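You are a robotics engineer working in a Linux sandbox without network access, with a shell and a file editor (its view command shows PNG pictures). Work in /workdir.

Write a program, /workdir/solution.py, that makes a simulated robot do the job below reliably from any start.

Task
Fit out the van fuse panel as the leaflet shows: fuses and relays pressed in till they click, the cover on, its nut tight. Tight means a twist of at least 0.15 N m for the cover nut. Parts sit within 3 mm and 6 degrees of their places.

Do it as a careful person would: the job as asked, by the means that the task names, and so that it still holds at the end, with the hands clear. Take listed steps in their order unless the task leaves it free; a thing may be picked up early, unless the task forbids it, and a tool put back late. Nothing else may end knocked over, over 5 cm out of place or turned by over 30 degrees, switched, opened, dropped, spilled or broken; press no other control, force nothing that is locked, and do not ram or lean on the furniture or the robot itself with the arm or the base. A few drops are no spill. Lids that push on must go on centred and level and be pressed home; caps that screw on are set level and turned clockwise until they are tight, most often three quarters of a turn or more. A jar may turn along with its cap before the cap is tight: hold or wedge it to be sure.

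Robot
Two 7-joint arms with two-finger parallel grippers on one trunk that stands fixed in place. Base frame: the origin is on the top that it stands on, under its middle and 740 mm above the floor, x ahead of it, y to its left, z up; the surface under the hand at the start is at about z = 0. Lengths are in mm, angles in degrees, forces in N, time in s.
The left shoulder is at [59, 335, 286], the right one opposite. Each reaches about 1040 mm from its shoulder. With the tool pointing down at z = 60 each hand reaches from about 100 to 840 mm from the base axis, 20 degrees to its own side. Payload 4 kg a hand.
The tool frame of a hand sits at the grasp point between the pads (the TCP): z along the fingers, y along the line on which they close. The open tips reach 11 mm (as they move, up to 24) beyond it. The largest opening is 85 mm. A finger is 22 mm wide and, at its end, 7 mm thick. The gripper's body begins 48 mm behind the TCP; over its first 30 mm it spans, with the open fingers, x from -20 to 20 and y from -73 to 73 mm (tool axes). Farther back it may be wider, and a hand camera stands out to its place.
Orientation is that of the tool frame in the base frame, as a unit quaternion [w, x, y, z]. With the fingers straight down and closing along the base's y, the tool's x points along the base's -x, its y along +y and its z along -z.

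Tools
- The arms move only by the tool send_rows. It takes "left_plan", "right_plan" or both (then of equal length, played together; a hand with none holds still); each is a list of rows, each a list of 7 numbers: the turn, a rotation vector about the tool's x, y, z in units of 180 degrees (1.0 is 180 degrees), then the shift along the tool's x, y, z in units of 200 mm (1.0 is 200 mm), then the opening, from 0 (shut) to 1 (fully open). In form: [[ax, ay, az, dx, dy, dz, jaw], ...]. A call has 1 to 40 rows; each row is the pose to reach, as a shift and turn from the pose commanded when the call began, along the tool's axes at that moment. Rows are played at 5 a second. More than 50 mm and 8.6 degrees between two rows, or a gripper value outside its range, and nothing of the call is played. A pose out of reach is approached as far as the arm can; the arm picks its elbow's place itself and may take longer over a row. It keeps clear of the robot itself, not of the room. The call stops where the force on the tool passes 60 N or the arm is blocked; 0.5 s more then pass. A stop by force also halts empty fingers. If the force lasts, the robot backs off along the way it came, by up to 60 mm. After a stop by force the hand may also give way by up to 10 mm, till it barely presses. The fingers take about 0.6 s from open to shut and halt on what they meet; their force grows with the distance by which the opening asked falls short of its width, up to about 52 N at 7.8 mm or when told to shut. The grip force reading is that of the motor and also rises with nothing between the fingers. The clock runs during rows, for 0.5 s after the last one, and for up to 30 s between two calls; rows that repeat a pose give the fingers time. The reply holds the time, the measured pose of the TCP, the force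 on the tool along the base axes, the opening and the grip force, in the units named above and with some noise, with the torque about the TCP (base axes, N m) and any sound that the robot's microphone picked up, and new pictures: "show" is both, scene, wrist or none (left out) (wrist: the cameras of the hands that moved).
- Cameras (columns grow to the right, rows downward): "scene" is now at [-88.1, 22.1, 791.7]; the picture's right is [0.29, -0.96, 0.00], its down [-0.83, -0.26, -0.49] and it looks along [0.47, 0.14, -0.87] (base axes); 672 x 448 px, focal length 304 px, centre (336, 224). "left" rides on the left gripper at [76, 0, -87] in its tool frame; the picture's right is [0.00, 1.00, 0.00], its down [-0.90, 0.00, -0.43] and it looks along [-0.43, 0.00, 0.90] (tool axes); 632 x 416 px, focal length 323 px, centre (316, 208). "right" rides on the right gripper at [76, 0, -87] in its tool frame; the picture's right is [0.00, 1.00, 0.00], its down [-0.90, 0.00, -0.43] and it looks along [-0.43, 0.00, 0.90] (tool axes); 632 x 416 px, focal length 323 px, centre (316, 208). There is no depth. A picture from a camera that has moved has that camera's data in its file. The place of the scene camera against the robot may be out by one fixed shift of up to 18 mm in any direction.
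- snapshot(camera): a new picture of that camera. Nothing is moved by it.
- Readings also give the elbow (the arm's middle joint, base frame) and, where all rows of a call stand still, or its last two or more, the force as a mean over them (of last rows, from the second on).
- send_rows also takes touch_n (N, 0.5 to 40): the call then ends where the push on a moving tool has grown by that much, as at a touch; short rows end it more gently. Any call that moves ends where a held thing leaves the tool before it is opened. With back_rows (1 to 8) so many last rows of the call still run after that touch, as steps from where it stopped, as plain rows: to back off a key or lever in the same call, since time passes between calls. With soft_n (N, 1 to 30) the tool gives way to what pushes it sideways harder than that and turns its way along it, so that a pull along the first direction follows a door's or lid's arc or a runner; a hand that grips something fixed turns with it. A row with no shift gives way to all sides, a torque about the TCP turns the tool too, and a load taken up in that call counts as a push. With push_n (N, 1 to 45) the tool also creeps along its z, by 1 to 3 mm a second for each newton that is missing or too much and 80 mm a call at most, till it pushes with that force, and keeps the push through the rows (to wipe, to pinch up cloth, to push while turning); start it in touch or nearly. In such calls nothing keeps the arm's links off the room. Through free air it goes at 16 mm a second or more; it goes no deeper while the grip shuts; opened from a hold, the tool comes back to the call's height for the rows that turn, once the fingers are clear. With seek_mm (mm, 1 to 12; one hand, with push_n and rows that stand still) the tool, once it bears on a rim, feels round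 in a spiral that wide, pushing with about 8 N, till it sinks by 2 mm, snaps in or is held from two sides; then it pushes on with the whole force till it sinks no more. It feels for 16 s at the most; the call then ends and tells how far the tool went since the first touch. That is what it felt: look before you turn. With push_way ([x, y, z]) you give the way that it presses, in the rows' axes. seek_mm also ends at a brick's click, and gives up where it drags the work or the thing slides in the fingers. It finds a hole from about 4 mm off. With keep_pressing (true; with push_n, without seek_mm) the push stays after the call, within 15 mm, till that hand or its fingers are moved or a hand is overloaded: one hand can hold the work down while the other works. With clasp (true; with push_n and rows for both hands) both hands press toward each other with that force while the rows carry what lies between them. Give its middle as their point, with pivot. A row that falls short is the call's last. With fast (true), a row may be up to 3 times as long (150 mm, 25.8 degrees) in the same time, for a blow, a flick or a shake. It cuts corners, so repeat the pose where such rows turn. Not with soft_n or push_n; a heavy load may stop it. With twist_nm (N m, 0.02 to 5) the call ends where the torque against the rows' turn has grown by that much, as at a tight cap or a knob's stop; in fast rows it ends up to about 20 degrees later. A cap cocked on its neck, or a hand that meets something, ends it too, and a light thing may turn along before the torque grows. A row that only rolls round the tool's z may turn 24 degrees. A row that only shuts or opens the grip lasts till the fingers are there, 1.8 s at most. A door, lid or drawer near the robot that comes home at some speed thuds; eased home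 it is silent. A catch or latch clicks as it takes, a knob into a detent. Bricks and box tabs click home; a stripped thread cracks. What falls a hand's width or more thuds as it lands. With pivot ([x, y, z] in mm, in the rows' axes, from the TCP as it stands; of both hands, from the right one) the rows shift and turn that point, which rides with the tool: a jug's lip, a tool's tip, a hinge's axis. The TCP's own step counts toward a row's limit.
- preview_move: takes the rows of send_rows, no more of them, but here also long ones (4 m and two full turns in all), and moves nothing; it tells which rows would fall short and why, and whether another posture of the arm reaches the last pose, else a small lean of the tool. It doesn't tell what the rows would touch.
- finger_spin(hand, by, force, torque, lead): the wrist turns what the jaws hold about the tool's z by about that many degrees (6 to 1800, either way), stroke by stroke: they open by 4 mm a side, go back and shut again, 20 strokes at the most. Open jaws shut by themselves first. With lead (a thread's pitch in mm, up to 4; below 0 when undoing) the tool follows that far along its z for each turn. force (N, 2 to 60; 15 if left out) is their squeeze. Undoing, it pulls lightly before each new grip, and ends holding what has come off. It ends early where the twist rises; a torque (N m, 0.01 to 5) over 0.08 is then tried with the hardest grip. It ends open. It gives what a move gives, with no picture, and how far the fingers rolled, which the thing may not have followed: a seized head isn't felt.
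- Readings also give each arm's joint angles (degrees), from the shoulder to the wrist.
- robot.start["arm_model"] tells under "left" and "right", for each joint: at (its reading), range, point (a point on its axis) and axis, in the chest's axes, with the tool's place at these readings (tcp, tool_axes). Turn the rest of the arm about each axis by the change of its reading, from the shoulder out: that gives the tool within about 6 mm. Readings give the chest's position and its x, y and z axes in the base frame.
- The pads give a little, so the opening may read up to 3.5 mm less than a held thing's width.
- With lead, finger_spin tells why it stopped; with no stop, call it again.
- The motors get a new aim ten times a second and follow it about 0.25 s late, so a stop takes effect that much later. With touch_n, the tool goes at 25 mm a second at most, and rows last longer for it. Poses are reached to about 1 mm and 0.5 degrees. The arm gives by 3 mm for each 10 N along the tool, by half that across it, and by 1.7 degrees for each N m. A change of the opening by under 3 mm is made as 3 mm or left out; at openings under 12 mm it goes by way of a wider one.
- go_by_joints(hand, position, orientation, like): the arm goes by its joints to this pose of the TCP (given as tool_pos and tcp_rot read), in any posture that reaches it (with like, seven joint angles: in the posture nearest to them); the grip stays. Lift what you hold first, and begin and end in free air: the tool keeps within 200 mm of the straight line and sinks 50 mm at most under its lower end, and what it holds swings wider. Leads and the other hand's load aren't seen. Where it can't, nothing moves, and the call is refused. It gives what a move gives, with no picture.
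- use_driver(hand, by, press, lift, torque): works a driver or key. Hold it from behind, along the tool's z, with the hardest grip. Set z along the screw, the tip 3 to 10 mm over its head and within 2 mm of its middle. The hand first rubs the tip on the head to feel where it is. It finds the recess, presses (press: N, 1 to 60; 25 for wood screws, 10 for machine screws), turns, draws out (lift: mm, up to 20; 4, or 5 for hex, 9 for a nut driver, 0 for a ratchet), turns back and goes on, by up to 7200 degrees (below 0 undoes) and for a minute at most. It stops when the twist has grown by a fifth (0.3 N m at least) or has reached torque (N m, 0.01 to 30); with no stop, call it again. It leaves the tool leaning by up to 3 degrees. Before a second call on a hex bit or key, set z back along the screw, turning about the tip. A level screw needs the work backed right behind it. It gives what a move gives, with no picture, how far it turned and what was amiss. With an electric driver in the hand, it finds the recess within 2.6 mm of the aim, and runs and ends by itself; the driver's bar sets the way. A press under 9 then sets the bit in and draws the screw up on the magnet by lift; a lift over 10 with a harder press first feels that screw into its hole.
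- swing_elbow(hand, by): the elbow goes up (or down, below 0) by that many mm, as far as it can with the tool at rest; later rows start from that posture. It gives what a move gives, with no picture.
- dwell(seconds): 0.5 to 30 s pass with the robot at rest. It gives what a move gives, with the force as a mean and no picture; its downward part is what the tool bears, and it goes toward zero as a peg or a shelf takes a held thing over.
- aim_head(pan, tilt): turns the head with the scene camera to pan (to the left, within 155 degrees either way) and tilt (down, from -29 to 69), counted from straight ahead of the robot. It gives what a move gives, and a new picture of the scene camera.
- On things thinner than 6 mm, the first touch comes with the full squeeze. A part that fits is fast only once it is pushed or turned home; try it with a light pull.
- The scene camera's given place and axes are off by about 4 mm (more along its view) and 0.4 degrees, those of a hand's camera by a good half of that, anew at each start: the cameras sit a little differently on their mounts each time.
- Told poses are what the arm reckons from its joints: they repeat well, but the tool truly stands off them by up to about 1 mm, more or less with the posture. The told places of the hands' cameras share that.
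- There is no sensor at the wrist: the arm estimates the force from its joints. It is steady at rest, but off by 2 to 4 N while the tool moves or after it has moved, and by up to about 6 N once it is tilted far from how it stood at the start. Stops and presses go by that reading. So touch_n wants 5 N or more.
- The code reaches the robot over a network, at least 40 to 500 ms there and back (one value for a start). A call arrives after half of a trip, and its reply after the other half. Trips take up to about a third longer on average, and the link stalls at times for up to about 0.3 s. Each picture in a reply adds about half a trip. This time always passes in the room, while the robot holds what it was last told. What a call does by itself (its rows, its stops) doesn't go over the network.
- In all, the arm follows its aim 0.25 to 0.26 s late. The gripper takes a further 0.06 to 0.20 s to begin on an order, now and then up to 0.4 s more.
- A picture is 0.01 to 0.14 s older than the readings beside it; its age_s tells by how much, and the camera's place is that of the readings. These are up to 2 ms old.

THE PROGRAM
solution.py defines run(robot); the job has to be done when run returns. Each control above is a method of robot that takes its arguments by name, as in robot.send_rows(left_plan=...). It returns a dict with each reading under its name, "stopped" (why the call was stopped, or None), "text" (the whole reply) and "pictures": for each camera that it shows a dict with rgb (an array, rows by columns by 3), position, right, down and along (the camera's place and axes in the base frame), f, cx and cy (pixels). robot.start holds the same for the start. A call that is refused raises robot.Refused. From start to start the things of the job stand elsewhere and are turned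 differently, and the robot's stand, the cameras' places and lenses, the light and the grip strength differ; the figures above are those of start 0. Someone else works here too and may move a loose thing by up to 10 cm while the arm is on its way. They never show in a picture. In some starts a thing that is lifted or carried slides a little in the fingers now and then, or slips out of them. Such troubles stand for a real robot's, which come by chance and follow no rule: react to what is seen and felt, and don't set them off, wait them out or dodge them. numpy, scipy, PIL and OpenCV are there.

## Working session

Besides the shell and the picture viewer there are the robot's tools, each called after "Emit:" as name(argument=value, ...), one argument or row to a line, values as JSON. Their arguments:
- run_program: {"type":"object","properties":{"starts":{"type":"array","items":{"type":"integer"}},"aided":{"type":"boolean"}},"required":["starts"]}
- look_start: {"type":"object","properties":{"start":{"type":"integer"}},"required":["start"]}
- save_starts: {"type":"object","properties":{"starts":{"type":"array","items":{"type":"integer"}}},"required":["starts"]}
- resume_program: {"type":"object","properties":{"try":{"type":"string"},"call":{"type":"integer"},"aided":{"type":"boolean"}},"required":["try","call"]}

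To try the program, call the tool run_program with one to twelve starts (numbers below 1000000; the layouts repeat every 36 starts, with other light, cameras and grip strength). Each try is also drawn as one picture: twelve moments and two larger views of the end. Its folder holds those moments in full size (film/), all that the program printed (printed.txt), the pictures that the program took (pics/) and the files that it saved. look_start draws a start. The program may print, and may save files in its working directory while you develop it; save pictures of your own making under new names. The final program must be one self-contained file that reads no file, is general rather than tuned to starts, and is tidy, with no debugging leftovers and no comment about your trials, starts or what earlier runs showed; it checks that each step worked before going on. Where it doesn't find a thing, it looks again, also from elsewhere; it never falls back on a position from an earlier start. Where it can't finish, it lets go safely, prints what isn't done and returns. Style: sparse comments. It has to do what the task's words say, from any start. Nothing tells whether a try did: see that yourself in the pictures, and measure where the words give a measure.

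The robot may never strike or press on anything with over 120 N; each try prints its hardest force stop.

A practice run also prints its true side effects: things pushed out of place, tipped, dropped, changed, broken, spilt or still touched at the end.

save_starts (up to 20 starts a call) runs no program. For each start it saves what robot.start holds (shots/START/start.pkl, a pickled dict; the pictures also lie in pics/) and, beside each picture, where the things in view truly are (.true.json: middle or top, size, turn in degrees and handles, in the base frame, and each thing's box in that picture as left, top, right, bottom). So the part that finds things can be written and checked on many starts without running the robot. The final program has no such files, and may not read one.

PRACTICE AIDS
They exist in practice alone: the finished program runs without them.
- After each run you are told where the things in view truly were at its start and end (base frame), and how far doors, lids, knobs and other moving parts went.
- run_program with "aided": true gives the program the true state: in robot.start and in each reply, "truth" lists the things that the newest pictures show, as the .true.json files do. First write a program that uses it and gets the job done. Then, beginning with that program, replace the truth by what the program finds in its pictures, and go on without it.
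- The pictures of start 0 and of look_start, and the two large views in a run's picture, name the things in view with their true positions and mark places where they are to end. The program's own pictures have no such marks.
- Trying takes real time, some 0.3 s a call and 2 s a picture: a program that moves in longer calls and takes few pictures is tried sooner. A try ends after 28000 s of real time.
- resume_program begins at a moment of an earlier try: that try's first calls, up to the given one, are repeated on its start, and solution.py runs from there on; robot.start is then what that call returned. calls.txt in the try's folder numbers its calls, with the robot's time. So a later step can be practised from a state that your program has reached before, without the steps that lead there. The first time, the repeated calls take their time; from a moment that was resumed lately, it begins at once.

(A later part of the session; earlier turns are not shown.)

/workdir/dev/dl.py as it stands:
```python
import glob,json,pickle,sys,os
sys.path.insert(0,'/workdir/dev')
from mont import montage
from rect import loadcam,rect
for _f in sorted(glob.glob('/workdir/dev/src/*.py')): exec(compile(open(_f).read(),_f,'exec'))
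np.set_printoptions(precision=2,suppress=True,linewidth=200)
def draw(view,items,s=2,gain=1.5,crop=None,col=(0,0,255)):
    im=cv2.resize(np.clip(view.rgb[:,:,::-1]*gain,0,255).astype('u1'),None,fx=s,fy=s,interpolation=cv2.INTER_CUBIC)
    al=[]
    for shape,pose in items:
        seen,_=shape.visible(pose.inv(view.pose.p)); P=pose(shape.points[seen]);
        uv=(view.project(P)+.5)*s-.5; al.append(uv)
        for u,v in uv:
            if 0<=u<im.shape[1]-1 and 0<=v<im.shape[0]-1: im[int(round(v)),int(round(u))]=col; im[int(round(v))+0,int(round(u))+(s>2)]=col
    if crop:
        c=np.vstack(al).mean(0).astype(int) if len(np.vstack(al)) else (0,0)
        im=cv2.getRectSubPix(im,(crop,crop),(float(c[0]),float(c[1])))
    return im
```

```bash
cd /workdir; cat dev/src/50_drive.py dev/src/60_scene.py
```

```text
class Driver:
    """The robot's calls, with a record of where the arms are and of what stands round them."""

    def __init__(self, robot):
        self.robot, self.rng = robot, np.random.default_rng(0)
        self.arms = [Arm(robot.start, name) for name in HANDS]
        self.head = Lens()
        self.things, self.walls = [], []

    def other(self, arm):
        return self.arms[1 - self.arms.index(arm)]

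    def room(self, without=None):
        skipped = [without] + [arm.held for arm in self.arms]
        blocks = [block for thing in self.things if thing not in skipped for block in thing.blocks()]
        return Room(TRUNK + [arm.foot for arm in self.arms] + self.walls + blocks)

    def call(self, control, **arguments):
        try:
            reply = getattr(self.robot, control)(**arguments)
        except self.robot.Refused as refusal:
            raise Failed(f"{control} was refused: {refusal}") from None
        if "left_tool_pos" in reply:
            for arm in self.arms:
                arm.read(reply)
        return reply

    def view(self, picture, arm=None):
        view = View(picture, arm.lens if arm else self.head)
        view.arm, view.width = arm, arm and arm.width
        view.screens = [(pose, [Box(-half, half)], radius) for pose, half, radius in TRUNK[:2] + TRUNK[3:]]
        view.screens += [(pose, [Box(-half, half)], 48) for pose, half, _ in (a.foot for a in self.arms)]
        view.balls = np.vstack([a.balls(a.q, load=a.load())[0, :ARM_END if a is arm else None] for a in self.arms])
        view.balls[:, 3] += 3 if arm else 12
        if arm:
            view.tool = Pose(arm.pose.p, view.told.R @ MOUNT.R.T)
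            view.told = view.tool * MOUNT
            view.fingers = [(view.tool, hand_boxes(arm.width)[:10], 1)]
        view.mask()
        return view

    def look(self, arm=None):
        camera = arm.name if arm else "scene"
        return self.view(self.call("snapshot", camera=camera)["pictures"][camera], arm)

    def move(self, arm, *poses, jaw=None, step=25, hold=1, **options):
        """Go straight through the poses; the jaw takes its new opening from the first row on."""
        if jaw is not None:
            arm.jaw = float(np.clip(jaw, 0, FULL_OPEN))
        origin, last, way = arm.aim, arm.aim, []
        for pose in poses or [arm.aim]:
            far, angle = last.apart(pose)
            change = np.r_[pose.p - last.p, Pose(R=pose.R @ last.R.T).rotvec]
            count = int(max(1, np.ceil(far / step), np.ceil(angle / 6)))
            way += [last.nudged(change * k / count) for k in range(1, count + 1)]
            last = pose
        local = [origin.inv * pose for pose in way + way[-1:] * hold]
        rows = [[*(pose.rotvec / np.pi).tolist(), *(pose.p / 200).tolist(), arm.jaw / FULL_OPEN] for pose in local]
        reply = self.call("send_rows", **{arm.name + "_plan": rows}, **options)
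        far, angle = arm.pose.apart(last)
        if reply["stopped"]:
            arm.aim = arm.pose
        elif "push_n" in options:
            arm.aim = arm.pose.back(GIVE * arm.force @ arm.pose.R[:, 2])
        else:
            arm.aim = arm.pose if (far > 1.8 or angle > 2) and norm(arm.force) < 6 else last
        return reply

    def swing(self, arm, q, target=None):
        """Go by the joints to a posture, in legs short enough to keep near the straight line."""
        legs = [q]
        while legs:
            p = arm.chain.tools(np.linspace(arm.q, legs[-1], 15))[0]
            line = p[-1] - p[0]
            stray = norm(p - p[0] - np.clip((p - p[0]) @ line / max(line @ line, 1), 0, 1)[:, None] * line).max()
            if stray > 120 or p[:, 2].min() < min(p[0, 2], p[-1, 2]) - 25:
                legs.append((arm.q + legs[-1]) / 2)
                continue
            leg = legs.pop()
            pose = target if target is not None and not legs else arm.chain.tool(leg)
            x, y, z, w = Rotation.from_matrix(pose.R).as_quat().tolist()
            reply = self.call("go_by_joints", hand=arm.name, position=pose.p.tolist(), orientation=[w, x, y, z],
                              like=leg.tolist())
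            arm.aim = pose
            if reply["stopped"] or arm.pose.apart(pose)[0] > 5:
                arm.aim = arm.pose
                raise Failed(f"the {arm.name} arm didn't get through: {reply['stopped']}")

    def route(self, arm, q, margin=20):
        room, load = self.room(), arm.load()
        other = self.other(arm)
        other = other.balls(other.q, load=other.load())[0]
        return find_path(arm.chain, arm.q, q, lambda Q: posture_gap(arm, Q, room, other, load=load), margin, self.rng)

    def follow(self, arm, path, target=None):
        for waypoint in path[1:-1]:
            self.swing(arm, waypoint)
        self.swing(arm, path[-1], target)


SMALL = {"relay": (RELAY, "grey"), "red fuse": (FUSE, "red"), "orange fuse": (FUSE, "orange"), "blue fuse": (FUSE, "blue"),
         "green fuse": (FUSE, "green"), "yellow fuse": (FUSE, "yellow"), "nut": (NUT, "yellow")}
# Model, and the paint and height at which its middle shows.
LARGE = {"panel": (PANEL, "dark", BLOCK_TOP), "leaflet": (LEAFLET, "paper", 190), "fuse holder": (FUSE_HOLDER, "light", 16),
         "relay holder": (RELAY_HOLDER, "light", 16), "cover": (COVER, "clear", 36)}
CELL = 20
CELLS = grid(np.arange(-500, 1101, CELL), np.arange(-1100, 1101, CELL), [0.0])
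CELL_ROWS = len(np.unique(CELLS[:, 0]))


def on_flat(mm, degrees):
    return freedoms((X, Y), (Z,), mm, degrees)


def find_table(views):
    """The outline of the table top, as a convex polygon."""
    votes = sum(sample(view.paint("table", 1), view.project(CELLS)) * view.sees(CELLS) for view in views)
    patches, count = ndimage.label(ndimage.binary_opening(votes.reshape(CELL_ROWS, -1) > 0.5, np.ones((3, 3))))
    large = np.flatnonzero(np.bincount(patches.ravel())[1:] > 40) + 1
    if not len(large):
        raise Failed("the table top isn't seen")
    return cv2.convexHull(CELLS[np.isin(patches.ravel(), large), :2].astype(np.float32))[:, 0]


def find_large(views, name, cells):
    model, paint, height = LARGE[name]
    spots = cells + height * Z
    shown = sum(sample(view.paint(paint, 1), view.project(spots)) * view.sees(spots) for view in views) > 0.1
    if not shown.any():
        return None
    seeds = cells[shown][::1 + shown.sum() // 160]
    if model is LEAFLET:
        coarse = cells[~(cells % (2 * CELL)).any(1)]
        seeds = coarse[norm(coarse[:, None] - seeds).min(1) < 150]
    turns = np.array(model.rests[0])
    p, R = np.repeat(seeds, len(turns), 0), np.tile(turns, (len(seeds), 1, 1))
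    views = [view for view in views if view.sees(spots[shown]).any()]
    votes = sum(view.agreement(model.coat, None, p, R)[0] for view in views)
    fits = []
    for _ in range(4):
        best = votes.argmax()
        fits.append(climb(views, model.coat, None, Pose(p[best], R[best]), on_flat(25, 6)))
        votes[(norm(p - p[best]) < 60) & (R[:, :, 0] @ R[best, :, 0] > 0.7)] = -np.inf
    return refit_large(views, name, max(fits, key=lambda fit: fit[1])[0])


def refit_large(views, name, pose):
    model = LARGE[name][0]
    pose, votes, area = climb(views, model.coat, None, pose, on_flat(8, 2))
    shown = np.any([view.sees(pose(model.coat.points[model.coat.own])) for view in views], 0).mean()
    return Thing(name, model, pose, max(view.clarity(model, pose) for view in views), (shown > 0.5) * votes / max(area, 1))


def find_resting(view, name, uv, floor):
    """The best pose for a small part that shows at uv and rests at the floor's height, and its merit."""
    model, colour = SMALL[name]
    starts = []
    for turns, odds in zip(model.rests, (1, 0.8, 0.8, 0.8) if view.scale(view.on_plane(uv, floor)) > 0.6 else (1,)):
        heights = model.corners @ turns[0][2]
        z = floor - heights.min()
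        spots = [view.on_plane(uv, z + rise) * (1, 1, 0) + z * Z for rise in (0, heights.max())]
        p, R = np.repeat(spots, len(turns), 0), np.tile(turns, (2, 1, 1))
        votes = view.agreement(model.coat, colour, p, R)[0]
        for _ in range(2 if odds == 1 else 1):
            best = votes.argmax()
            starts.append((votes[best], odds, Pose(p[best], R[best])))
            votes[np.einsum("nij,ij->n", R, R[best]) > 2.3] = -np.inf
    least, fits = 0.7 * max(start[0] for start in starts), []
    for votes, odds, pose in starts:
        if votes >= least or odds == 1:
            pose, votes, area = climb([view], model.coat, colour, pose, on_flat(3, 9), 6)
            merit = votes * odds
            if view.scale(pose.p) > 0.9:
                pose, share = snap([view], model.outline, pose, on_flat(1.5, 4))
                merit *= 0.3 + share
            fits.append((Thing(name, model, pose, view.clarity(model, pose), votes / max(area, 1)), merit))
    return max(fits, key=lambda fit: fit[1])


class Scene(Driver):
    """Finds the things and keeps track of them."""

    def __init__(self, robot):
        super().__init__(robot)
        self.table, self.cells, self.seen = None, None, None

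    def named(self, name):
        """The things of that name that are not yet fitted, the surest first."""
        return sorted((t for t in self.things if t.name == name and not t.fitted), key=lambda t: -t.sharp * t.fit)

    @property
    def panel(self):
        return self.named("panel")[0]

    def loose(self, thing):
        return not thing.fitted and all(arm.held is not thing for arm in self.arms)

    def inset(self, points):
        """How far inside the table's edge the points are."""
        inward = unit((np.roll(self.table, -1, 0) - self.table)[:, ::-1] * (-1, 1))
        return ((np.asarray(points)[..., None, :2] - self.table) * inward).sum(-1).min(-1)

    def lay_out(self, views):
        """Find the table, and wall it round so that the arms keep out of what stands beyond it."""
        for view in views:
            view.mask()
        self.table = find_table(views)
        self.cells = CELLS[self.inset(CELLS) > 0]
        self.seen = np.zeros(len(self.cells))
        middle, size, yaw = cv2.minAreaRect(self.table)
        self.walls = [(flat(*middle, yaw + 90 * k) * Pose((size[k % 2] / 2 + 270, 0, 0)), np.array([100, 1200, 420]), 0)
                      for k in range(4)]

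    def chart(self, views, names):
        """Find these large things afresh."""
        for name in names:
            before = list(LARGE)[:list(LARGE).index(name)]
            for view in views:
                view.mask([t.screen(6) for t in self.things if t.name in before or not self.loose(t)])
            found = find_large(views, name, self.cells)
            if found and found.fit > 0.38:
                if found.sharp > 0.5 and found.model.outline and name != "panel":
                    found.pose = snap(views, found.model.outline, found.pose, on_flat(2, 0.7))[0]
                self.things = [thing for thing in self.things if thing.name != name] + [found]

    def calibrate(self, views):
        """Fit the panel and the cameras' mounts together, to the edges of the panel and of the finger pads."""
        near = [view for view in views if view.arm]
        for view in views:
            view.mask()
        panel = climb(near, PANEL.coat, None, self.panel.pose, on_flat(10, 2))[0]
        panel = snap(near, PANEL.outline, panel, on_flat(4, 1), (8, 6, 4, 3))[0]
        shown = climb([view for view in views if not view.arm], PANEL.coat, None, panel, freedoms((X, Y), (), 10, 0))[0]
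        self.head.fix = Pose((panel.p - shown.p) @ views[0].told.R)
        lenses = [self.head] + [arm.lens for arm in self.arms]
        fixes = [lens.fix for lens in lenses]
        sights = [(PANEL.outline, view) for view in views]
        for view in near:
            bare = copy.copy(view)
            bare.mask(fingers=False)
            sights.append((pads_outline(view.width), bare))

        def place(x):
            cameras = [(fix * Pose().nudged(step)).inv for fix, step in zip(fixes, x[6:].reshape(3, 6))]
            return [cameras[lenses.index(view.lens)] * (view.told.inv * panel.nudged(x[:6]) if outline is PANEL.outline
                                                        else MOUNT.inv) for outline, view in sights]

        spread = [3, 3, 0.3, 0.001, 0.001, 0.02, 6, 6, 10, 0.007, 0.007, 0.007] + [1.5, 1.5, 4, 0.004, 0.004, 0.004] * 2
        x, share = align(sights, place, spread, (8, 6, 4, 3, 2, 2))
        if share < 0.3:
            raise Failed("the panel's edges aren't seen")
        self.panel.pose = panel.nudged(x[:6])
        for lens, fix, step in zip(lenses, fixes, x[6:].reshape(3, 6)):
            lens.fix = fix * Pose().nudged(step)

    def spot(self, view):
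        """The small parts that a picture shows."""
        found, screens = [], [t.screen(3) for t in self.things if t.name in LARGE or not self.loose(t)]
        view.mask(screens)
        for paint in ("light", "red", "orange", "blue", "green", "yellow"):
            names = [name for name, (_, colour) in SMALL.items() if colour == paint.replace("light", "grey")]
            for _ in range(2):
                count = len(found)
                _, _, stats, middles = cv2.connectedComponentsWithStats(np.uint8(view.paint(paint) > 0))
                for pixels, uv in zip(stats[1:, 4], middles[1:]):
                    point = view.on_plane(uv, 10)
                    area = pixels / view.scale(point) ** 2
                    if (200 if paint == "light" else 110) < area < 2600 and pixels > 9 and self.inset(point) > 0:
                        thing = max((find_resting(view, name, uv, 0) for name in names), key=lambda fit: fit[1])[0]
                        if thing.fit > 0.3 and thing.sharp > 0.08:
                            found.append(thing)
                if len(found) == count:
                    break
                view.mask(screens + [thing.screen(1.5) for thing in found])
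        view.mask(screens)
        return found

    def notice(self, view):
        """Bring what is known up to date with a picture."""
        for name in list(LARGE)[1:]:
            known = [thing for thing in self.things if thing.name == name]
            if not known or self.loose(known[0]) and self.in_doubt(view, known[0]):
                self.chart([view], [name])
        found = self.spot(view)
        self.seen = np.maximum(self.seen, view.scale(self.cells) * view.sees(self.cells + 5 * Z))
        loose = [thing for thing in self.things if thing.name in SMALL and self.loose(thing)]
        self.things = [thing for thing in self.things if thing not in loose]
        unseen = [thing for thing in loose if view.clarity(thing.model, thing.pose) < min(0.9 * thing.sharp, 0.7)]
        kept = []
        for thing in sorted(found + unseen, key=lambda thing: -min(thing.sharp, 0.7)):
            if all(norm(thing.pose.p - k.pose.p) > 14 + 16 * (thing.name == k.name and (k in found) != (thing in found))
                   for k in kept):
                kept.append(thing)
        self.things += kept

    def in_doubt(self, view, thing):
        """Whether a picture shows a large thing better than it is known, or shows that it has gone."""
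        view.mask([t.screen(3) for t in self.things if t.name == "panel" or not self.loose(t)])
        votes, area = view.agreement(thing.model.coat, None, thing.pose.p[None], thing.pose.R[None])
        clarity = view.clarity(thing.model, thing.pose)
        if clarity > 0.15 * view.scale(thing.pose.p) and votes < 0.15 * area:
            thing.sharp = 0
        return clarity >= min(thing.sharp, 0.6)

    def gauge(self, view):
        """Measure how the thing lies in the hand that took the picture."""
        arm, thing = view.arm, view.arm.held
        coat, colour = thing.model.coat, SMALL[thing.name][1] if thing.name in SMALL else None
        across, closing, along = view.tool.R.T
        view.mask(fingers=False)
        pose = view.tool * arm.grip
        if thing.model is not COVER:
            pose, votes, area = climb([view], coat, colour, pose, freedoms((across, along), (closing,), 2.5, 7))
            if votes < 0.2 * area:
                raise Failed(f"the {thing.name} isn't seen in the hand")
        pose, share = snap([view], thing.model.outline, pose, freedoms((across, along), (closing,), 2, 3), (8, 5, 3, 2, 2))
        arm.grip, thing.pose = view.tool.inv * pose, pose

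    def panel_in(self, view):
        """The panel's pose as this picture shows it."""
        view.mask([thing.screen(2) for thing in self.things if thing.name != "panel"])
        pose, share = snap([view], PANEL.outline, self.panel.pose, on_flat(1, 0.2))
        return pose if share > 0.3 else self.panel.pose
```

```bash
cd /workdir; cat dev/src/70_reach.py
```

```text
Stroke = collections.namedtuple("Stroke", "cost arm start end q_start q_end index")


def hand_gap(room, pose, opening, back):
    """Clearance of the fingers and the palm while they go from the pose by the vector `back`."""
    points = pose(hand_skin(round(opening)))
    return min(room.gap(points + np.linspace(0, 1, 5)[:, None, None] * back, 10).min(), points[:, 2].min() + 1.5)


class Mover(Scene):
    """Chooses postures, keeps the arms out of each other's way and takes the cameras where they are needed."""

    def __init__(self, robot):
        super().__init__(robot)
        self.attempt, self.misses = (None, np.zeros(7)), []

    def strokes(self, arm, pairs, opening, load=None, without=None):
        """The ways in which the arm can make these straight moves, the cheapest first."""
        Q, index = arm.chain.postures([start for start, _ in pairs]) if pairs else ((), ())
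        if not len(Q):
            return []
        room = self.room(without)
        gap = posture_gap(arm, Q, room, None, opening, load)
        Q, index, gap = Q[gap > 4], index[gap > 4], gap[gap > 4]
        if not len(Q):
            return []
        p, R = np.array([end.p for _, end in pairs])[index], np.array([end.R for _, end in pairs])[index]
        ends, good = arm.chain.settle(Q, p, R, 4)
        gap = np.minimum(gap + 10, posture_gap(arm, ends, room, None, opening, fingers=False))
        slack = np.minimum(arm.chain.slack(Q), arm.chain.slack(ends))
        good &= (gap > 5) & (np.abs(ends - Q).max(1) < 40)
        swing = np.abs(Q - arm.q) * (1, 1, 1, 1, 0.7, 0.7, 0.5)
        cost = 0.15 * swing.max(1) + 0.05 * swing.sum(1) + 3 * np.maximum(0, 15 - slack) + 1.5 * np.maximum(0, 30 - gap)
        for missed, q in self.misses:
            cost += 50 * (missed is arm) * np.exp(-(norm(Q - q) / 40) ** 2)
        return [Stroke(cost[k], arm, *pairs[index[k]], Q[k], ends[k], index[k]) for k in np.argsort(cost) if good[k]]

    def goto(self, stroke, sight=()):
        """Take the arm to the stroke's start, the other arm first out of the way if need be."""
        arm, other = stroke.arm, self.other(stroke.arm)
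        needed = np.vstack([*arm.balls([stroke.q_start, stroke.q_end], load=arm.load()), *sight])
        crowded = ball_gap(needed, other.balls(other.q, load=other.load())[0]) < 25
        path = not crowded and self.route(arm, stroke.q_start)
        if not path:
            self.park(other, np.vstack([needed, *arm.balls(np.linspace(arm.q, stroke.q_start, 6))]))
        self.travel(stroke, path)

    def travel(self, stroke, path=None):
        self.attempt = stroke.arm, stroke.q_start
        path = path or self.route(stroke.arm, stroke.q_start)
        if not path:
            raise Failed(f"no way for the {stroke.arm.name} arm")
        self.follow(stroke.arm, path, stroke.start)

    def park(self, arm, avoid):
        """Take an arm to a high place on its own side, well away from these balls."""
        side = np.sign(arm.chain.points[0, 1])
        poses = [Pose((x, side * y, z), turn(Z, yaw) @ DOWN)
                 for x, y, z, yaw in grid((100, 300, 450), (300, 450, 650), (260, 400), range(0, 360, 90))]
        Q, _ = arm.chain.postures(poses, (-50, -25, 0, 25, 50))
        gap = posture_gap(arm, Q, self.room(), None, load=arm.load())
        apart = ball_gap(arm.balls(Q)[:, 3:], avoid)
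        cost = 0.1 * np.abs(Q - arm.q).sum(1) + 5 * np.maximum(0, 50 - gap) + 3 * np.maximum(0, 90 - apart)
        for k in np.argsort(cost)[:12:3]:
            path = gap[k] > 20 and self.route(arm, Q[k])
            if path:
                return self.follow(arm, path)
        raise Failed(f"the {arm.name} arm can't get out of the way")

    def look_at(self, point, distance, wanted, arms, unlike=None):
        """A hand's picture of the point, with as many as may be of the wanted points in it."""
        room, poses, costs, sights = self.room(), [], [], []
        leans = [np.eye(3)] + [turn(Y, a) for a in (-40, -18, 18)] + [turn(X, a) for a in (-30, 30)]
        for yaw, lean in itertools.product(range(0, 360, 30), leans):
            R = turn(Z, yaw) @ DOWN @ lean @ MOUNT.R
            way = R @ unit((0, -0.18, 1))
            camera = Pose(point - distance * way, R)
            sight = point - np.arange(40, distance - 30, 15)[:, None] * way
            if room.gap(sight).min() > 8 and (unlike is None or way @ unlike < 0.8):
                local = camera.inv(wanted)
                slopes = local[:, :2] / np.maximum(local[:, 2:], 1)
                shown = (np.abs(slopes[:, 0]) < 0.9) & (np.abs(slopes[:, 1] + 0.2) < 0.4) & (norm(local) < 1.5 * distance)
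                poses.append(camera * MOUNT.inv)
                costs.append(60 * (1 + way[2]) - 60 * shown.mean())
                sights.append(np.column_stack([sight, np.full(len(sight), 10)]))
        options = [s for arm in arms for s in self.strokes(arm, [(pose, pose) for pose in poses], arm.width)]
        for stroke in sorted(options, key=lambda s: s.cost + costs[s.index]):
            if ball_gap(stroke.arm.balls(stroke.q_start)[0, :ARM_END], sights[stroke.index]) > 0:
                self.goto(stroke, [sights[stroke.index]])
                return self.look(stroke.arm)
        raise Failed("no hand can look there")

    def survey(self):
        pictures = self.robot.start["pictures"]
        views = [self.view(pictures["scene"])] + [self.view(pictures[arm.name], arm) for arm in self.arms]
        for arm in self.arms:
            self.move(arm, arm.aim.shifted(120 * Z))
        views += [self.look(arm) for arm in (None, *self.arms)]
        for pan in (0, -45, 45, None):
            self.lay_out(views)
            self.chart(views, LARGE)
            if pan is None or self.named("panel") and self.named("leaflet"):
                break
            views.append(self.view(self.call("aim_head", pan=pan, tilt=55)["pictures"]["scene"]))
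        if not self.named("panel"):
            raise Failed("the panel isn't found")
        for arm in self.arms:
            views.append(self.look_at(self.panel.pose((0, 0, BLOCK_TOP)), 270, self.panel.pose(PANEL.corners), [arm]))
        self.calibrate(views)
        self.chart(views, list(LARGE)[1:])
        for view in views[3:]:
            self.notice(view)

    def find(self, name, near):
        """The thing of that name; if it isn't known, the hands look for it, beginning near the given point."""
        for count in range(24):
            if self.named(name):
                return self.named(name)[0]
            if count == 12:
                self.seen[:] = 0
            free = self.room().gap(self.cells + 8 * Z) > 0
            want = np.maximum(0.65 - self.seen, 0) * free / (1 + (norm(self.cells - near) / 300) ** 3)
            best = (want ** 0.5 * (np.exp(-(cdist(self.cells, self.cells) / 90) ** 2) @ want)).argmax()
            around = norm(self.cells - self.cells[best])
            try:
                self.notice(self.look_at(self.cells[best], 320, self.cells[(around < 300) & (want >= 0.2 * want[best])],
                                         self.arms))
            except Failed:
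                self.misses.append(self.attempt)
            self.seen[around < 45] = 1
        raise Stuck(f"the {name} isn't found")
```

```bash
cd /workdir; cat dev/src/80_job.py
```

```text
# The leaflet's steps: what goes where along the panel.
STEPS = [("yellow fuse", -72), ("green fuse", -48), ("yellow fuse", -24), ("orange fuse", 24), ("red fuse", 48),
         ("blue fuse", 72), ("relay", -112), ("relay", 112), ("cover", 0), ("nut", 0)]
# Height when seated, how far above that it stops if it misses its hole, the push, and the play that frees it.
Fit = collections.namedtuple("Fit", "height rim push play")
FITS = {FUSE: Fit(POCKET_FLOOR + 10.65, 12.7, 40, 4.3), RELAY: Fit(POCKET_FLOOR + 12.5, 11, 44, 6),
        COVER: Fit(LEDGE, 18, 7, 14), NUT: Fit(STUD_TOP - 3, 10, 6, 9)}
NUT_TWIST, NUT_LEAD = 0.3, 1.0


def span(model, grip):
    return np.ptp(grip(model.corners)[:, 1])


def seats(model, x):
    """The places of a part in the panel's frame that count as the same."""
    return [flat(x, 0, yaw, FITS[model].height) * Pose(R=turn(X, flip))
            for yaw in range(0, 360, 30 if model is NUT else 180) for flip in ((0, 180) if model is NUT else (0,))]


def grasps(thing):
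    """Tool poses that take a resting thing, each with a cost and the width between the pads."""
    model, pose = thing.model, thing.pose
    heights = pose(model.corners)[:, 2]
    axes = {COVER: [Y], NUT: [turn(Z, yaw) @ X for yaw in range(0, 180, 30)] + [Z]}.get(model, [X, Y, Z])
    shifts = {COVER: (20, 40), NUT: (6,)}.get(model, (5, 10, 14))
    for axis in axes:
        closing, extent = pose.R @ axis, model.corners @ axis
        if abs(closing[2]) > 0.45:
            continue
        middle = pose(model.body.middle + axis * (extent.max() + extent.min()) / 2)
        level = unit(np.cross(closing, Z))
        down = np.cross(closing, level)
        lows = sorted({max(heights.min() + 1, heights.max() - depth) for depth in (18, 10)})
        length = np.ptp(pose(model.body.corners()) @ level)
        for tilt, shift, low in itertools.product(range(-45, 46, 15), (0, *shifts, *np.negative(shifts)), lows):
            a = np.radians(tilt)
            way = np.cos(a) * down + np.sin(a) * level
            tip = middle + (shift + 11 * np.sign(a) * (np.cos(a) - np.cos(2 * a))) * level
            tip += down * (low + 11 * abs(np.sin(a)) + 7 * abs(closing[2]) - middle[2]) / down[2]
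            cost = 0.7 * abs(tilt) + 45 * abs(shift) / shifts[-1] + 4 * (low - lows[0])
            if abs(shift) < length / 2 + 4:
                for side in (closing, -closing):
                    yield cost, frame(tip, way, side).back(tip_reach(np.ptp(extent))), np.ptp(extent)


def head_grips(model):
    """Grips from the head's side, by which a fuse or relay can be pushed home."""
    overlap = 9 if model is FUSE else 11
    return [frame(Z * (model.body.half[2] - overlap + tip_reach(2 * abs(model.body.half @ side))), -Z, side).inv
            for side in (X, -X, Y, -Y)]


def hands_apart(model, given, taken):
    """Whether a second hand can take this grip while the first holds the thing by that."""
    blocks = [(Pose(box.middle), box.half, 0) for box in hand_boxes(span(model, given))]
    first = Room(blocks + [(Pose(ball[:3]), np.zeros(3), ball[3]) for ball in WRIST_BALLS])
    second = given * taken.inv
    skin = second(hand_skin(round(span(model, taken) + 12)))
    balls = placed(WRIST_BALLS, second)
    return first.gap(np.vstack([skin, skin - 25 * second.R[:, 2]]), 10).min() > 1.5 \
        and (first.gap(balls[:, :3]) - balls[:, 3]).min() > 8


class Fitter(Mover):
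    """Does the job. `slot` is the place along the panel that is being fitted."""

    def __init__(self, robot):
        super().__init__(robot)
        self.slot, self.hint = None, None

    def seatings(self, arm, thing, grip):
        """The strokes that put the thing, held by this grip, into its seat; each has the seat for its index."""
        model, room = thing.model, self.room(thing)
        opening, lift = span(model, grip) + FITS[model].play, (100 if model is COVER else 80) * Z
        ends = [(seat, self.panel.pose * seat * grip.inv) for seat in seats(model, self.slot)]
        ends = [(seat, end) for seat, end in ends if end.R[2, 2] < -0.8 and hand_gap(room, end, opening, lift) > -1]
        found = self.strokes(arm, [(end.shifted(lift), end) for _, end in ends], opening, placed(model.balls, grip), thing)
        return [stroke._replace(index=ends[stroke.index][0]) for stroke in found]

    def taker_grips(self, taker, thing):
        return [grip for grip in head_grips(thing.model) if self.seatings(taker, thing, grip)] \
            if thing.model in (FUSE, RELAY) else []

    def plan_pick(self, thing):
        """The best stroke for picking the thing up, with the opening for its index."""
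        room, best = self.room(thing), None
        ready = {arm: self.taker_grips(self.other(arm), thing) for arm in self.arms}
        candidates = list(grasps(thing))
        for least, most in ((0, 25), (25, 50), (50, 999)):
            if best and best.cost < least + 110:
                break
            clear = []
            for cost, end, width in candidates:
                for play in (14, 6) if least <= cost < most else ():
                    gap = hand_gap(room, end, min(width + play, FULL_OPEN), -80 * end.R[:, 2])
                    if gap > 1.5:
                        clear.append((cost + 4 * (14 - play) + 4 * max(0, 2.4 - gap), end, width + play))
                        break
            for arm in self.arms:
                found = self.strokes(arm, [(end.back(80), end) for _, end, _ in clear], max(arm.width, 44), None, thing)
                cheapest = {stroke.index: stroke for stroke in reversed(found)}.values()
                for stroke in sorted(cheapest, key=lambda s: s.cost + clear[s.index][0]):
                    cost, grip = stroke.cost + clear[stroke.index][0], stroke.end.inv * thing.pose
                    if best and cost >= best.cost:
                        break
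                    if not self.seatings(arm, thing, grip):
                        cost += 30 if any(hands_apart(thing.model, grip, taken) for taken in ready[arm]) else 260
                    if not best or cost < best.cost:
                        best = stroke._replace(cost=cost, index=clear[stroke.index][2])
        return best

    def pick(self, name):
        looked = None
        for _ in range(6):
            self.find(name, self.hint)
            plans = [(self.plan_pick(thing), thing) for thing in self.named(name)[:2]]
            plan, thing = min(plans, key=lambda p: p[0].cost + 200 * max(0, 0.4 - p[1].sharp * p[1].fit) if p[0] else 1e9)
            self.hint = thing.pose.p
            if plan is None:
                self.notice(self.look_at(thing.pose.p, 200, [thing.pose.p], self.arms))
            elif looked and looked.arm is plan.arm and np.less(looked.start.apart(plan.start), (35, 32)).all() \
                    and np.abs(plan.q_start - plan.arm.q).max() < 45:
                return self.grasp(plan, thing)
            else:
                self.goto(plan)
                self.notice(self.look(plan.arm))
                looked = plan
        raise Failed(f"there is no way to take the {name}")

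    def grasp(self, plan, thing):
        arm, grip = plan.arm, plan.end.inv * thing.pose
        width = span(thing.model, grip)
        self.move(arm, plan.start, plan.end.back(45), jaw=plan.index, step=12, hold=0)
        self.move(arm, plan.end, step=5, touch_n=10)
        if arm.pose.apart(plan.end)[0] < 3:
            self.move(arm, jaw=width - 3 if thing.model is COVER else 0, hold=3)
            arm.held, arm.grip = thing, arm.pose.inv * thing.pose
            arm.grip.p[1] = grip.p[1]
            if self.holds(arm):
                self.move(arm, arm.aim.shifted(10 * Z), plan.start, step=10)
                return
            arm.held = None
            self.move(arm, jaw=plan.index, hold=3)
        self.move(arm, plan.start, step=12)
        raise Failed(f"the {thing.name} wasn't where the fingers went")

    def holds(self, arm):
        width = span(arm.held.model, arm.grip)
        return max(arm.jaw + 1.5, width - 5) < arm.width < width + 3

    def keep(self, arm):
        if not self.holds(arm):
            raise Failed(f"the {arm.held.name} has slipped")

    def plan_meeting(self, giver, grips):
        """The giver's stroke to where the other hand can take the thing by one of these grips."""
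        taker, thing = self.other(giver), giver.held
        side = np.sign(giver.chain.points[0, 1])
        upright = frame((0, 0, 0), Z, np.cross(Z, giver.grip.R[2] + 0.01 * X)).R.T
        for z in (150, 260, 380):
            turns = [turn(Z, yaw - 90 * side) @ turn(Y, lean) @ upright for yaw, lean in grid((-60, -30, 0, 30, 60), (30, 55, 85))]
            places = [Pose((x, y, z), R) for x, y in grid((240, 340, 440), (-110, 0, 110)) for R in turns]
            gives = self.strokes(giver, [(end.back(60), end) for end in (place * giver.grip.inv for place in places)],
                                 giver.width + 14, giver.load())
            gives = list({stroke.index: stroke for stroke in reversed(gives)}.values())[::-1][:45]
            best = None
            for grip in grips:
                ends = [places[give.index] * grip.inv for give in gives]
                for take in self.strokes(taker, [(end.back(60), end) for end in ends], span(thing.model, grip) + 12):
                    cost = take.cost + gives[take.index].cost
                    if (not best or cost < best[0]) and self.arms_apart(gives[take.index], take):
                        best = cost, gives[take.index]
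            if best:
                return best[1]
        raise Failed("the hands can't meet")

    @staticmethod
    def arms_apart(one, other):
        a, b = (s.arm.balls([s.q_start, s.q_end]).transpose(1, 0, 2) for s in (one, other))
        return min(ball_gap(p[:ARM_END].reshape(-1, 4), q.reshape(-1, 4)) for p, q in ((a, b), (b, a))) > 25

    def hand_over(self, giver, grips):
        taker, thing = self.other(giver), giver.held
        give = self.plan_meeting(giver, grips)
        self.goto(give._replace(start=give.end, q_start=give.q_end))
        self.keep(giver)
        self.gauge(self.look(giver))
        grips = [grip for grip in grips if hands_apart(thing.model, giver.grip, grip)]
        opening = max([span(thing.model, grip) + 12 for grip in grips], default=0)
        takes = self.strokes(taker, [(end.back(60), end) for end in (thing.pose * grip.inv for grip in grips)], opening)
        take = next((take for take in takes if self.arms_apart(give, take)), None)
        if not take:
            raise Failed(f"the {thing.name} lies awry in the hand")
        grip = grips[take.index]
        width = span(thing.model, grip)
        self.travel(take)
        self.move(taker, take.end.back(25), jaw=width + 12, step=10, hold=3)
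        self.move(taker, take.end, step=5, touch_n=10)
        if taker.pose.apart(take.end)[0] < 3 and self.holds(giver):
            self.move(taker, jaw=0, hold=3)
            if abs(taker.width - width) < 3:
                giver.held, taker.held, taker.grip = None, thing, grip
                self.move(giver, jaw=giver.width + 14, hold=3)
                self.move(giver, give.start, step=12)
                return
            self.move(taker, jaw=width + 12, hold=3)
        self.move(taker, take.start, step=12)
        raise Failed(f"the {taker.name} hand didn't get the {thing.name}")

    def insert(self, stroke, seek):
        arm, thing = stroke.arm, stroke.arm.held
        fit, plug = FITS[thing.model], thing.model in (FUSE, RELAY)
        self.goto(stroke)
        self.keep(arm)
        view = self.look(arm)
        self.gauge(view)
        seat = self.panel_in(view) * stroke.index
        home, opening = seat * arm.grip.inv, arm.width + fit.play
        if hand_gap(self.room(), home, opening, 60 * Z) < -1.5 or home.apart(stroke.end)[1] > 20:
            raise Failed(f"the {thing.name} lies awry in the hand")
        self.move(arm, home.shifted(stroke.start.p - stroke.end.p), home.shifted((fit.rim + 9) * Z), step=12)
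        self.keep(arm)
        heard = self.move(arm, home, step=2, touch_n=7)["text"]
        push = dict(push_n=fit.push, push_way=(-Z @ arm.aim.R).tolist())
        for _ in range(3):
            height = arm.pose.p[2] - home.p[2]
            if height > fit.rim - 3:
                heard += self.move(arm, hold=4, seek_mm=seek, **push)["text"]
                if arm.pose.p[2] - home.p[2] > fit.rim - 3:
                    break
            elif plug:
                heard += self.move(arm, hold=9, **push)["text"]
            elif height > 2.5:
                rocked = [arm.aim.nudged(np.r_[0, 0, 0, 0, 0, np.radians(a)]) for a in (0, 0.7, 1.4, 0.7, 0, -0.7, -1.4, -0.7, 0)]
                self.move(arm, *rocked, hold=3, **push)
            if re.search("heard:.*(snap|click)", heard) if plug else arm.pose.p[2] - home.p[2] < 2.5:
                self.move(arm, arm.pose.shifted(-1.2 * Z * plug), step=5)
                self.move(arm, jaw=opening, hold=3)
                arm.held, thing.pose, thing.fitted = None, seat, True
                self.move(arm, arm.aim.shifted(20 * Z), stroke.start, step=10)
                return
        self.move(arm, arm.pose.shifted(25 * Z), stroke.start, step=8)
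        raise Failed(f"the {thing.name} didn't go home")

    def put_down(self, arm):
        """Lay the held thing on a free spot, if possible one that both hands reach."""
        thing, grip, room = arm.held, arm.grip, self.room()
        model, opening = thing.model, min(arm.width + 14, FULL_OPEN)
        flips = [np.eye(3), turn(Z, 180)] + [turn(X, 180)] * (model is NUT)
        R = min((model.rests[0][0] @ flip @ grip.R.T for flip in flips), key=lambda R: R[2, 2])
        R = turn(np.cross(R[:, 2], -Z) + 1e-9, max(0, np.degrees(np.arccos(np.clip(-R[2, 2], -1, 1))) - 45)) @ R
        lowest = (np.vstack([grip(model.corners), hand_skin(round(arm.width))]) @ R[2]).min()
        reach = cdist(self.cells, [a.foot[0].p * (1, 1, 0) for a in self.arms])
        costs = (np.maximum(340 - reach, 0) + np.maximum(reach - 600, 0)).sum(1) + 0.1 * norm(self.cells - thing.pose.p)
        costs += 4 * np.maximum(85 - room.gap(self.cells + 8 * Z), 0) + 4 * np.maximum(90 - self.inset(self.cells), 0)
        costs += 100 * np.maximum(0.6 - self.seen, 0) + 300 * (norm(self.cells - self.hint) < 60)
        for _ in range(25):
            spot = self.cells[costs.argmin()]
            costs[norm(self.cells - spot) < 50] = np.inf
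            ends = []
            for yaw in range(0, 360, 30 if model is not COVER else 15):
                turned = turn(Z, yaw) @ R
                end = Pose(spot - (turned @ grip.p) * (1, 1, 0) + (1.5 - lowest) * Z, turned)
                balls = placed(model.balls, end * grip)
                if (room.gap(balls[:, :3]) - balls[:, 3]).min() > 4 and self.inset(balls).min() > 45 \
                        and hand_gap(room, end, opening + 10, -80 * turned[:, 2]) > 2.5:
                    ends.append(end)
            found = self.strokes(arm, [(end.back(80), end) for end in ends], opening, arm.load())
            if found:
                break
        else:
            raise Failed(f"there is no room to put the {thing.name} down")
        stroke = found[0]
        self.goto(stroke)
        self.notice(self.look(arm))
        balls = placed(model.balls, stroke.end * grip)
        if (self.room().gap(balls[:, :3]) - balls[:, 3]).min() < 0 or hand_gap(self.room(), stroke.end, opening, 0 * Z) < 1:
            raise Failed("the spot isn't free")
        self.move(arm, stroke.end.back(25), step=12, hold=0)
        self.move(arm, stroke.end, step=3, touch_n=8)
        self.move(arm, jaw=opening, hold=3)
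        arm.held, thing.sharp, self.hint = None, 0.3, thing.pose.p
        self.move(arm, stroke.start, step=12)

    def lose(self, arm):
        """Forget a thing that has left the hand; it has to be looked for."""
        self.hint = arm.held.pose.p * (1, 1, 0)
        self.things.remove(arm.held)
        arm.held, self.seen[:] = None, 0
        self.notice(self.look(arm))
        self.notice(self.look())

    def fit(self, name, slot):
        self.slot, self.hint, self.misses, troubles = slot, self.panel.pose.p, [], 0
        for _ in range(30):
            arm = next((arm for arm in self.arms if arm.held), None)
            try:
                if arm is None:
                    self.pick(name)
                elif arm.width < arm.jaw + 1.5:
                    self.lose(arm)
                elif troubles > 2 or not self.holds(arm):
                    self.put_down(arm)
                elif strokes := self.seatings(arm, arm.held, arm.grip):
                    return self.insert(strokes[0], 4 + 1.5 * troubles)
                elif grips := [grip for grip in self.taker_grips(self.other(arm), arm.held)
                               if hands_apart(arm.held.model, arm.grip, grip)]:
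                    self.hand_over(arm, grips)
                else:
                    self.put_down(arm)
                troubles = 0
            except Failed as trouble:
                print(f"{trouble}; trying again")
                troubles += 1
                self.misses.append(self.attempt)
        raise Stuck(f"the {name} couldn't be fitted")

    def tighten(self):
        nut = next(thing for thing in self.things if thing.name == "nut" and thing.fitted)
        ends = [Pose(nut.pose.p + (tip_reach(24.4) - 3) * Z, turn(Z, yaw) @ DOWN) for yaw in range(0, 360, 30)]
        found = [s for arm in self.arms for s in self.strokes(arm, [(end.back(70), end) for end in ends], 40, None, nut)]
        if not found:
            raise Failed("no hand reaches the nut")
        stroke = min(found, key=lambda s: s.cost + 0.5 * abs(s.q_end[6]))
        arm = stroke.arm
        self.goto(stroke, [(*stroke.end((0, 0, -120)), 125)])
        stud = self.panel_in(self.look(arm)).p
        end = Pose((*stud[:2], stroke.end.p[2]), stroke.end.R)
        self.move(arm, end.back(25), jaw=38, step=12, hold=2)
        self.move(arm, end, step=4, touch_n=10)
        tight = False
        while not tight and arm.pose.p[2] - tip_reach(24.4) > LEDGE + 37.5:
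            reply = self.call("finger_spin", hand=arm.name, by=720, force=20, torque=NUT_TWIST, lead=NUT_LEAD)
            tight = "twist" in (reply["stopped"] or "")
            if reply["stopped"] and not tight:
                break
        arm.aim = arm.pose
        self.move(arm, jaw=40, hold=3)
        self.move(arm, arm.aim.shifted(70 * Z), step=12)
        if not tight:
            raise Failed("the nut isn't tight")

    def retire(self):
        """Let go of whatever is held and take the hands clear."""
        for arm in self.arms:
            try:
                if arm.held:
                    self.put_down(arm)
                self.park(arm, np.array([(*self.panel.pose.p, 200)]))
            except Failed as trouble:
                print(trouble)


def run(robot):
    fitter = Fitter(robot)
    left = [f"{name} at {slot} mm" if slot else name for name, slot in STEPS] + ["tightening the nut"]
    try:
        fitter.survey()
        for step in STEPS:
            fitter.fit(*step)
            left.pop(0)
        fitter.tighten()
        left.pop(0)
    except (Failed, Stuck) as trouble:
        print(trouble)
    if fitter.named("panel"):
        fitter.retire()
    print("Not done: " + ", ".join(left) if left else "The panel is fitted out.")
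```

```bash
cd /workdir/dev; cat mock.py; cat mk.sh; cat exp/common.py; cat data.py; cat show.py
```

```text
from data import *
import time,traceback
class MockRobot:
    class Refused(Exception): pass
    def __init__(self,s):
        self.start,_,A=load(s); self.truth=[true_thing(t) for t in A if t['name']!='brown fuse']
        self.ch={h:Chain(self.start,h) for h in HANDS}
        self.q={h:np.array(self.start[h+'_joint angles'],float) for h in HANDS}
        self.pose={h:self.ch[h].tool(self.q[h]) for h in HANDS}
        self.w={h:85.2 for h in HANDS}; self.t=0; self.n=0; self.pics=0; self.F=None; self.log=[]; self.worst=99; self.spins=0
    def reply(self,text='',stopped=None):
        r={'text':text,'stopped':stopped,'clock':self.t}; self.n+=1
        for h in HANDS:
            x,y,z,w=Rotation.from_matrix(self.pose[h].R).as_quat()
            r.update({h+'_tool_pos':self.pose[h].p,h+'_tcp_rot':[w,x,y,z],h+'_joint angles':self.q[h].copy(),h+'_width':self.w[h],h+'_wrist_force':[0,0,0]})
        return r
    def send_rows(self,left_plan=None,right_plan=None,**o):
        h='left' if left_plan else 'right'; rows=left_plan or right_plan; P=self.pose[h]
        assert len(rows)<=40,len(rows)
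        for r in rows:
            T=P*Pose(np.array(r[3:6])*200,Rotation.from_rotvec(np.array(r[:3])*np.pi).as_matrix())
            Q,ok=self.ch[h].settle([self.q[h]],T.p,T.R)
            if not ok[0]:
                if self.ch[h].slack(Q)[0]<-3 or self.ch[h].tool(Q[0]).apart(T)[0]>2: self.log.append(f'SHORT {h} slack {self.ch[h].slack(Q)[0]:.0f}'); break
            self.q[h]=Q[0]; self.pose[h]=T
        self.t+=len(rows)*0.2+0.5
        jaw=rows[-1][6]*85.2; arm=self.F.arms[HANDS.index(h)]
        near=[t for t in self.F.things if t.model in FITS and norm(t.pose(t.model.body.middle)-self.pose[h]((0,0,20)))<(60 if t.model is COVER else 24) and not (t.fitted and t.model is not NUT)]
        self.w[h]=jaw
        if arm.held: self.w[h]=max(jaw,span(arm.held.model,arm.grip))
        elif near: 
            t=min(near,key=lambda t:norm(t.pose.p-self.pose[h]((0,0,20)))); self.w[h]=max(jaw,span(t.model,self.pose[h].inv*t.pose))
        return self.reply('heard: snap' if 'push_n' in o else '')
    def go_by_joints(self,hand,position,orientation,like):
        w,*v=orientation; T=Pose(position,Rotation.from_quat([*v,w]).as_matrix())
        self.t+=1+np.abs(like-self.q[hand]).max()/50
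        self.q[hand]=np.array(like); self.pose[hand]=T
        return self.reply()
    def finger_spin(self,hand,**k):
        self.spins+=1; return self.reply(stopped='twist' if self.spins>2 else None)
class Mock(Fitter):
    def look(self,arm=None):
        self.robot.pics+=1
        class V: pass
        v=V(); v.arm=arm; return v
    def notice(self,view): pass
    def gauge(self,view): pass
    def panel_in(self,view): return self.panel.pose
    def survey(self):
        V=[self.view(self.robot.start['pictures'][c],a) for c,a in zip(('scene','left','right'),[None]+self.arms)]
        self.lay_out(V); self.chart(V,LARGE); self.seen[:]=1
        T=self.robot.truth; names={t.name for t in T}
        P=self.panel; yaw=round(yaw_of(P.pose.R[:,0])/45)*45; P.pose=flat(*P.pose.p[:2],yaw)
        for t in T:
            if t.name in('fuse holder','relay holder'): P.pose=t.pose*Pose(R=np.eye(3)) ; P.pose=flat(*t.pose.p[:2],yaw)*Pose((350 if 'fuse' in t.name else -260,35,0))
        self.things=[P]+T
        if 'leaflet' not in names: self.chart(V,['leaflet'])
        for n,x in (('fuse holder',-350),('relay holder',260)):
            if n not in names: self.things.append(Thing(n,LARGE[n][0],P.pose*Pose((x,-35,0)),9,1))
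        for arm in self.arms: self.move(arm,arm.aim.shifted(120*Z))
        for arm in self.arms: self.look_at(self.panel.pose((0, 0, BLOCK_TOP)), 270, self.panel.pose(PANEL.corners), [arm])
    def find(self,name,near):
        if not self.named(name): raise Stuck('hidden')
    def grasp(self,plan,thing):
        self.robot.log.append(f'{plan.arm.name[0].upper()}{plan.cost:.0f}/t{np.degrees(np.arccos(-plan.end.R[2,2].clip(-1,1))):.0f}/w{plan.index-span(thing.model,plan.end.inv*thing.pose):.0f}'); super().grasp(plan,thing)
    def put_down(self,arm): self.robot.log.append('PUT'); super().put_down(arm)
    def park(self,arm,avoid): self.robot.log.append('p'); super().park(arm,avoid)
    def plan_meeting(self,g,grips):
        s=super().plan_meeting(g,grips); self.robot.log.append(f'm{(s.end*g.grip).p[2]:.0f}'); return s
    def insert(self,stroke,seek): self.robot.log.append(f'i{stroke.arm.name[0].upper()}{stroke.cost:.0f}'); super().insert(stroke,seek)
def print(*a):
    if R: R.log.append('<'+' '.join(map(str,a))+'>')
import builtins,data,dl
dl.print=print
R=None
if __name__=='__main__':
  for s in eval(sys.argv[1]):
    R=MockRobot(s); F=Mock(R); R.F=F; t0=time.time()
    try:
        F.survey()
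        for step in STEPS:
            R.log.append('| '+step[0][:3])
            try: F.fit(*step)
            except Stuck as e:
                R.log.append(f'STUCK({e})')
                for a in F.arms:
                    if a.held: F.things.remove(a.held); a.held=None
        F.tighten(); F.retire()
    except Exception as e: R.log.append('EXC '+traceback.format_exc()[-700:])
    builtins.print(s,f'cpu {time.time()-t0:.0f}s sim {R.t:.0f}s calls {R.n} pics {R.pics}',' '.join(R.log)[:1500],flush=True)
#!/bin/bash
# mk.sh exp  -> solution.py = src + common + exp
cd /workdir; cat dev/src/[1-8]*.py dev/exp/common.py dev/exp/$1.py > solution.py

import pickle
np.set_printoptions(precision=2, suppress=True, linewidth=200)
def true_thing(t):
    n=t["name"]; c=np.array(t["centre"]); d=turn(Z,t["yaw"])@X
    if "holder" in n:
        m=FUSE_HOLDER if "fuse" in n else RELAY_HOLDER
        return Thing(n,m,flat(c[0],c[1],t["yaw"]),9,1)
    if n=="fuse cover": return Thing("cover",COVER,flat(c[0],c[1],t["yaw"],c[2]-18),9,1)
    if n=="cover nut": return Thing("nut",NUT,flat(c[0],c[1],0,c[2]),9,1)
    if n=="leaflet": return Thing(n,LEAFLET,flat(c[0],c[1],t["yaw"]),9,1)
    m=RELAY if "relay" in n else FUSE; n="relay" if "relay" in n else n
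    mid=m.boxes[1].half[2]
    if t["tilt"]<45: return Thing(n,m,flat(c[0],c[1],t["yaw"],c[2]+mid),9,1)
    p=c-d*mid; p[2]=m.body.half[0]
    return Thing(n,m,frame(p,-d,np.cross(-d,Z)),9,1)
def postures(D,arm,poses,opening=None,near=None,without=(),fingers=True,other=True):
    Q,_=arm.chain.postures(poses[:1])
    if not len(Q): return None
    room=D.room(without); o=D.other(arm); ob=o.balls(o.q)[0] if other else None
    good=posture_gap(arm,Q,room,ob,opening,fingers=fingers)>12
    cur=Q; slack=arm.chain.slack(Q)
    for p in poses[1:]:
        cur,ok=arm.chain.settle(cur,p.p,p.R); good&=ok&(posture_gap(arm,cur,room,ob,opening,fingers=False)>8); slack=np.minimum(slack,arm.chain.slack(cur))
    if not good.any(): return None
    cost=np.abs(Q-(arm.q if near is None else near)).max(1)+3*np.maximum(0,20-slack)+0.1*np.abs(Q-arm.q).sum(1)
    cost[~good]=1e9
    return Q[cost.argmin()],cost.min()
def rep(D,arm,tag,r=None):
    print(tag,arm.name,'pos',arm.pose.p,'off',arm.aim.inv(arm.pose.p),'F',arm.force,'w',arm.width, (r or {}).get(arm.name+'_finger_force'),'t',(r or {}).get('clock'),(r or {}).get('stopped'))
    if r: 
        extra=[l for l in r['text'].split('\n') if not any(l.startswith(k) for k in('left_','right_','clock','chest','head pan','picture'))]
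        if extra: print('   ',' | '.join(extra)[:600])
def tr(D,arm,n):
    r=D.call('snapshot',camera=arm.name)
    for t in r.get('truth',[]):
        if n in t['name'] and 'holder' not in t['name']: print('   ',t['name'],t['centre'],t['yaw'],t['tilt'],arm.pose.p)
def best(D,arm,options,opening=None):
    res=[(postures(D,arm,ps,opening),ps) for ps in options]
    res=[(q[1],k,q[0],ps) for k,(q,ps) in enumerate(res) if q]
    return min(res)[1:]
from dl import *
exec(open('/workdir/dev/exp/common.py').read())
def load(s):
    st=pickle.load(open(f'/workdir/shots/{s}/start.pkl','rb'))
    T={c:json.load(open(f'/workdir/shots/{s}/pics/000_{c}.true.json'))['things'] for c in ('scene','left','right')}
    allt={}
    for c in T:
        for t in T[c]: allt[(t['name'],tuple(t['centre']))]=t
    return st,T,list(allt.values())
def panel_guess(things):
    h=[t for t in things if t['name']=='fuse holder']; r=[t for t in things if t['name']=='relay holder']
    return h,r
class Rob:
    class Refused(Exception): pass
def setup(s,cls=None):
    S,T,A=load(s); r=Rob(); r.start=S; D=(cls or Scene)(r)
    V=[D.view(S['pictures'][c],a) for c,a in zip(('scene','left','right'),[None]+D.arms)]
    return D,V,[true_thing(t) for t in A]
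def yawerr(a,b,sym): return (yaw_of(a)-yaw_of(b)+sym/2)%sym-sym/2
def boxes(im,v,things,col,s=1):
    for t in things:
        bs=t.model.boxes
        if t.model is LEAFLET: segs=[(np.array((x,y,0.)),np.array((x,38,265.))) for x in(-210,210) for y in(-96,96)]+[(np.array((-210,y,z)),np.array((210,y,z))) for y,z in((96,0.),(-96,0.),(38,265.))]
        else: segs=[e[:2] for b in (bs if t.model in(FUSE,RELAY) else [t.model.body]) for e in b.edges()]
        for a,b in segs:
            P=t.pose(np.array([a,b]))
            if v.pose.inv(P)[:,2].min()<20: continue
            uv=((v.project(P)+.5)*s-.5)*16
            cv2.line(im,*[tuple(int(c) for c in np.clip(u,-99999,99999)) for u in uv],col,1,cv2.LINE_AA,4)
    return im
def pic(v,s=1): return cv2.resize(np.clip(v.colour[:,:,::-1]*110,0,255).astype('u1'),None,fx=s,fy=s,interpolation=cv2.INTER_CUBIC)
import sys,glob;sys.path.insert(0,'/workdir/dev')
from mont import *
# show.py run cols gain idx...
run=glob.glob(f'/workdir/runs/{sys.argv[1]}*')[0];cols=int(sys.argv[2]);gain=float(sys.argv[3])
f=sorted(glob.glob(run+'/pics/*.png'),key=lambda s:int(s.split('/')[-1].split('_')[0]))
idx=eval('np.r_['+sys.argv[4]+']') if len(sys.argv)>4 else range(3,len(f))
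f=[f[i] for i in idx if i<len(f)]
ims=[cv2.convertScaleAbs(cv2.imread(x),alpha=gain) for x in f]
cv2.imwrite('/workdir/view/a.png',montage(ims,cols,[f"{i}:{x.split('/')[-1][:-4]}" for i,x in zip(idx,f)]))
```

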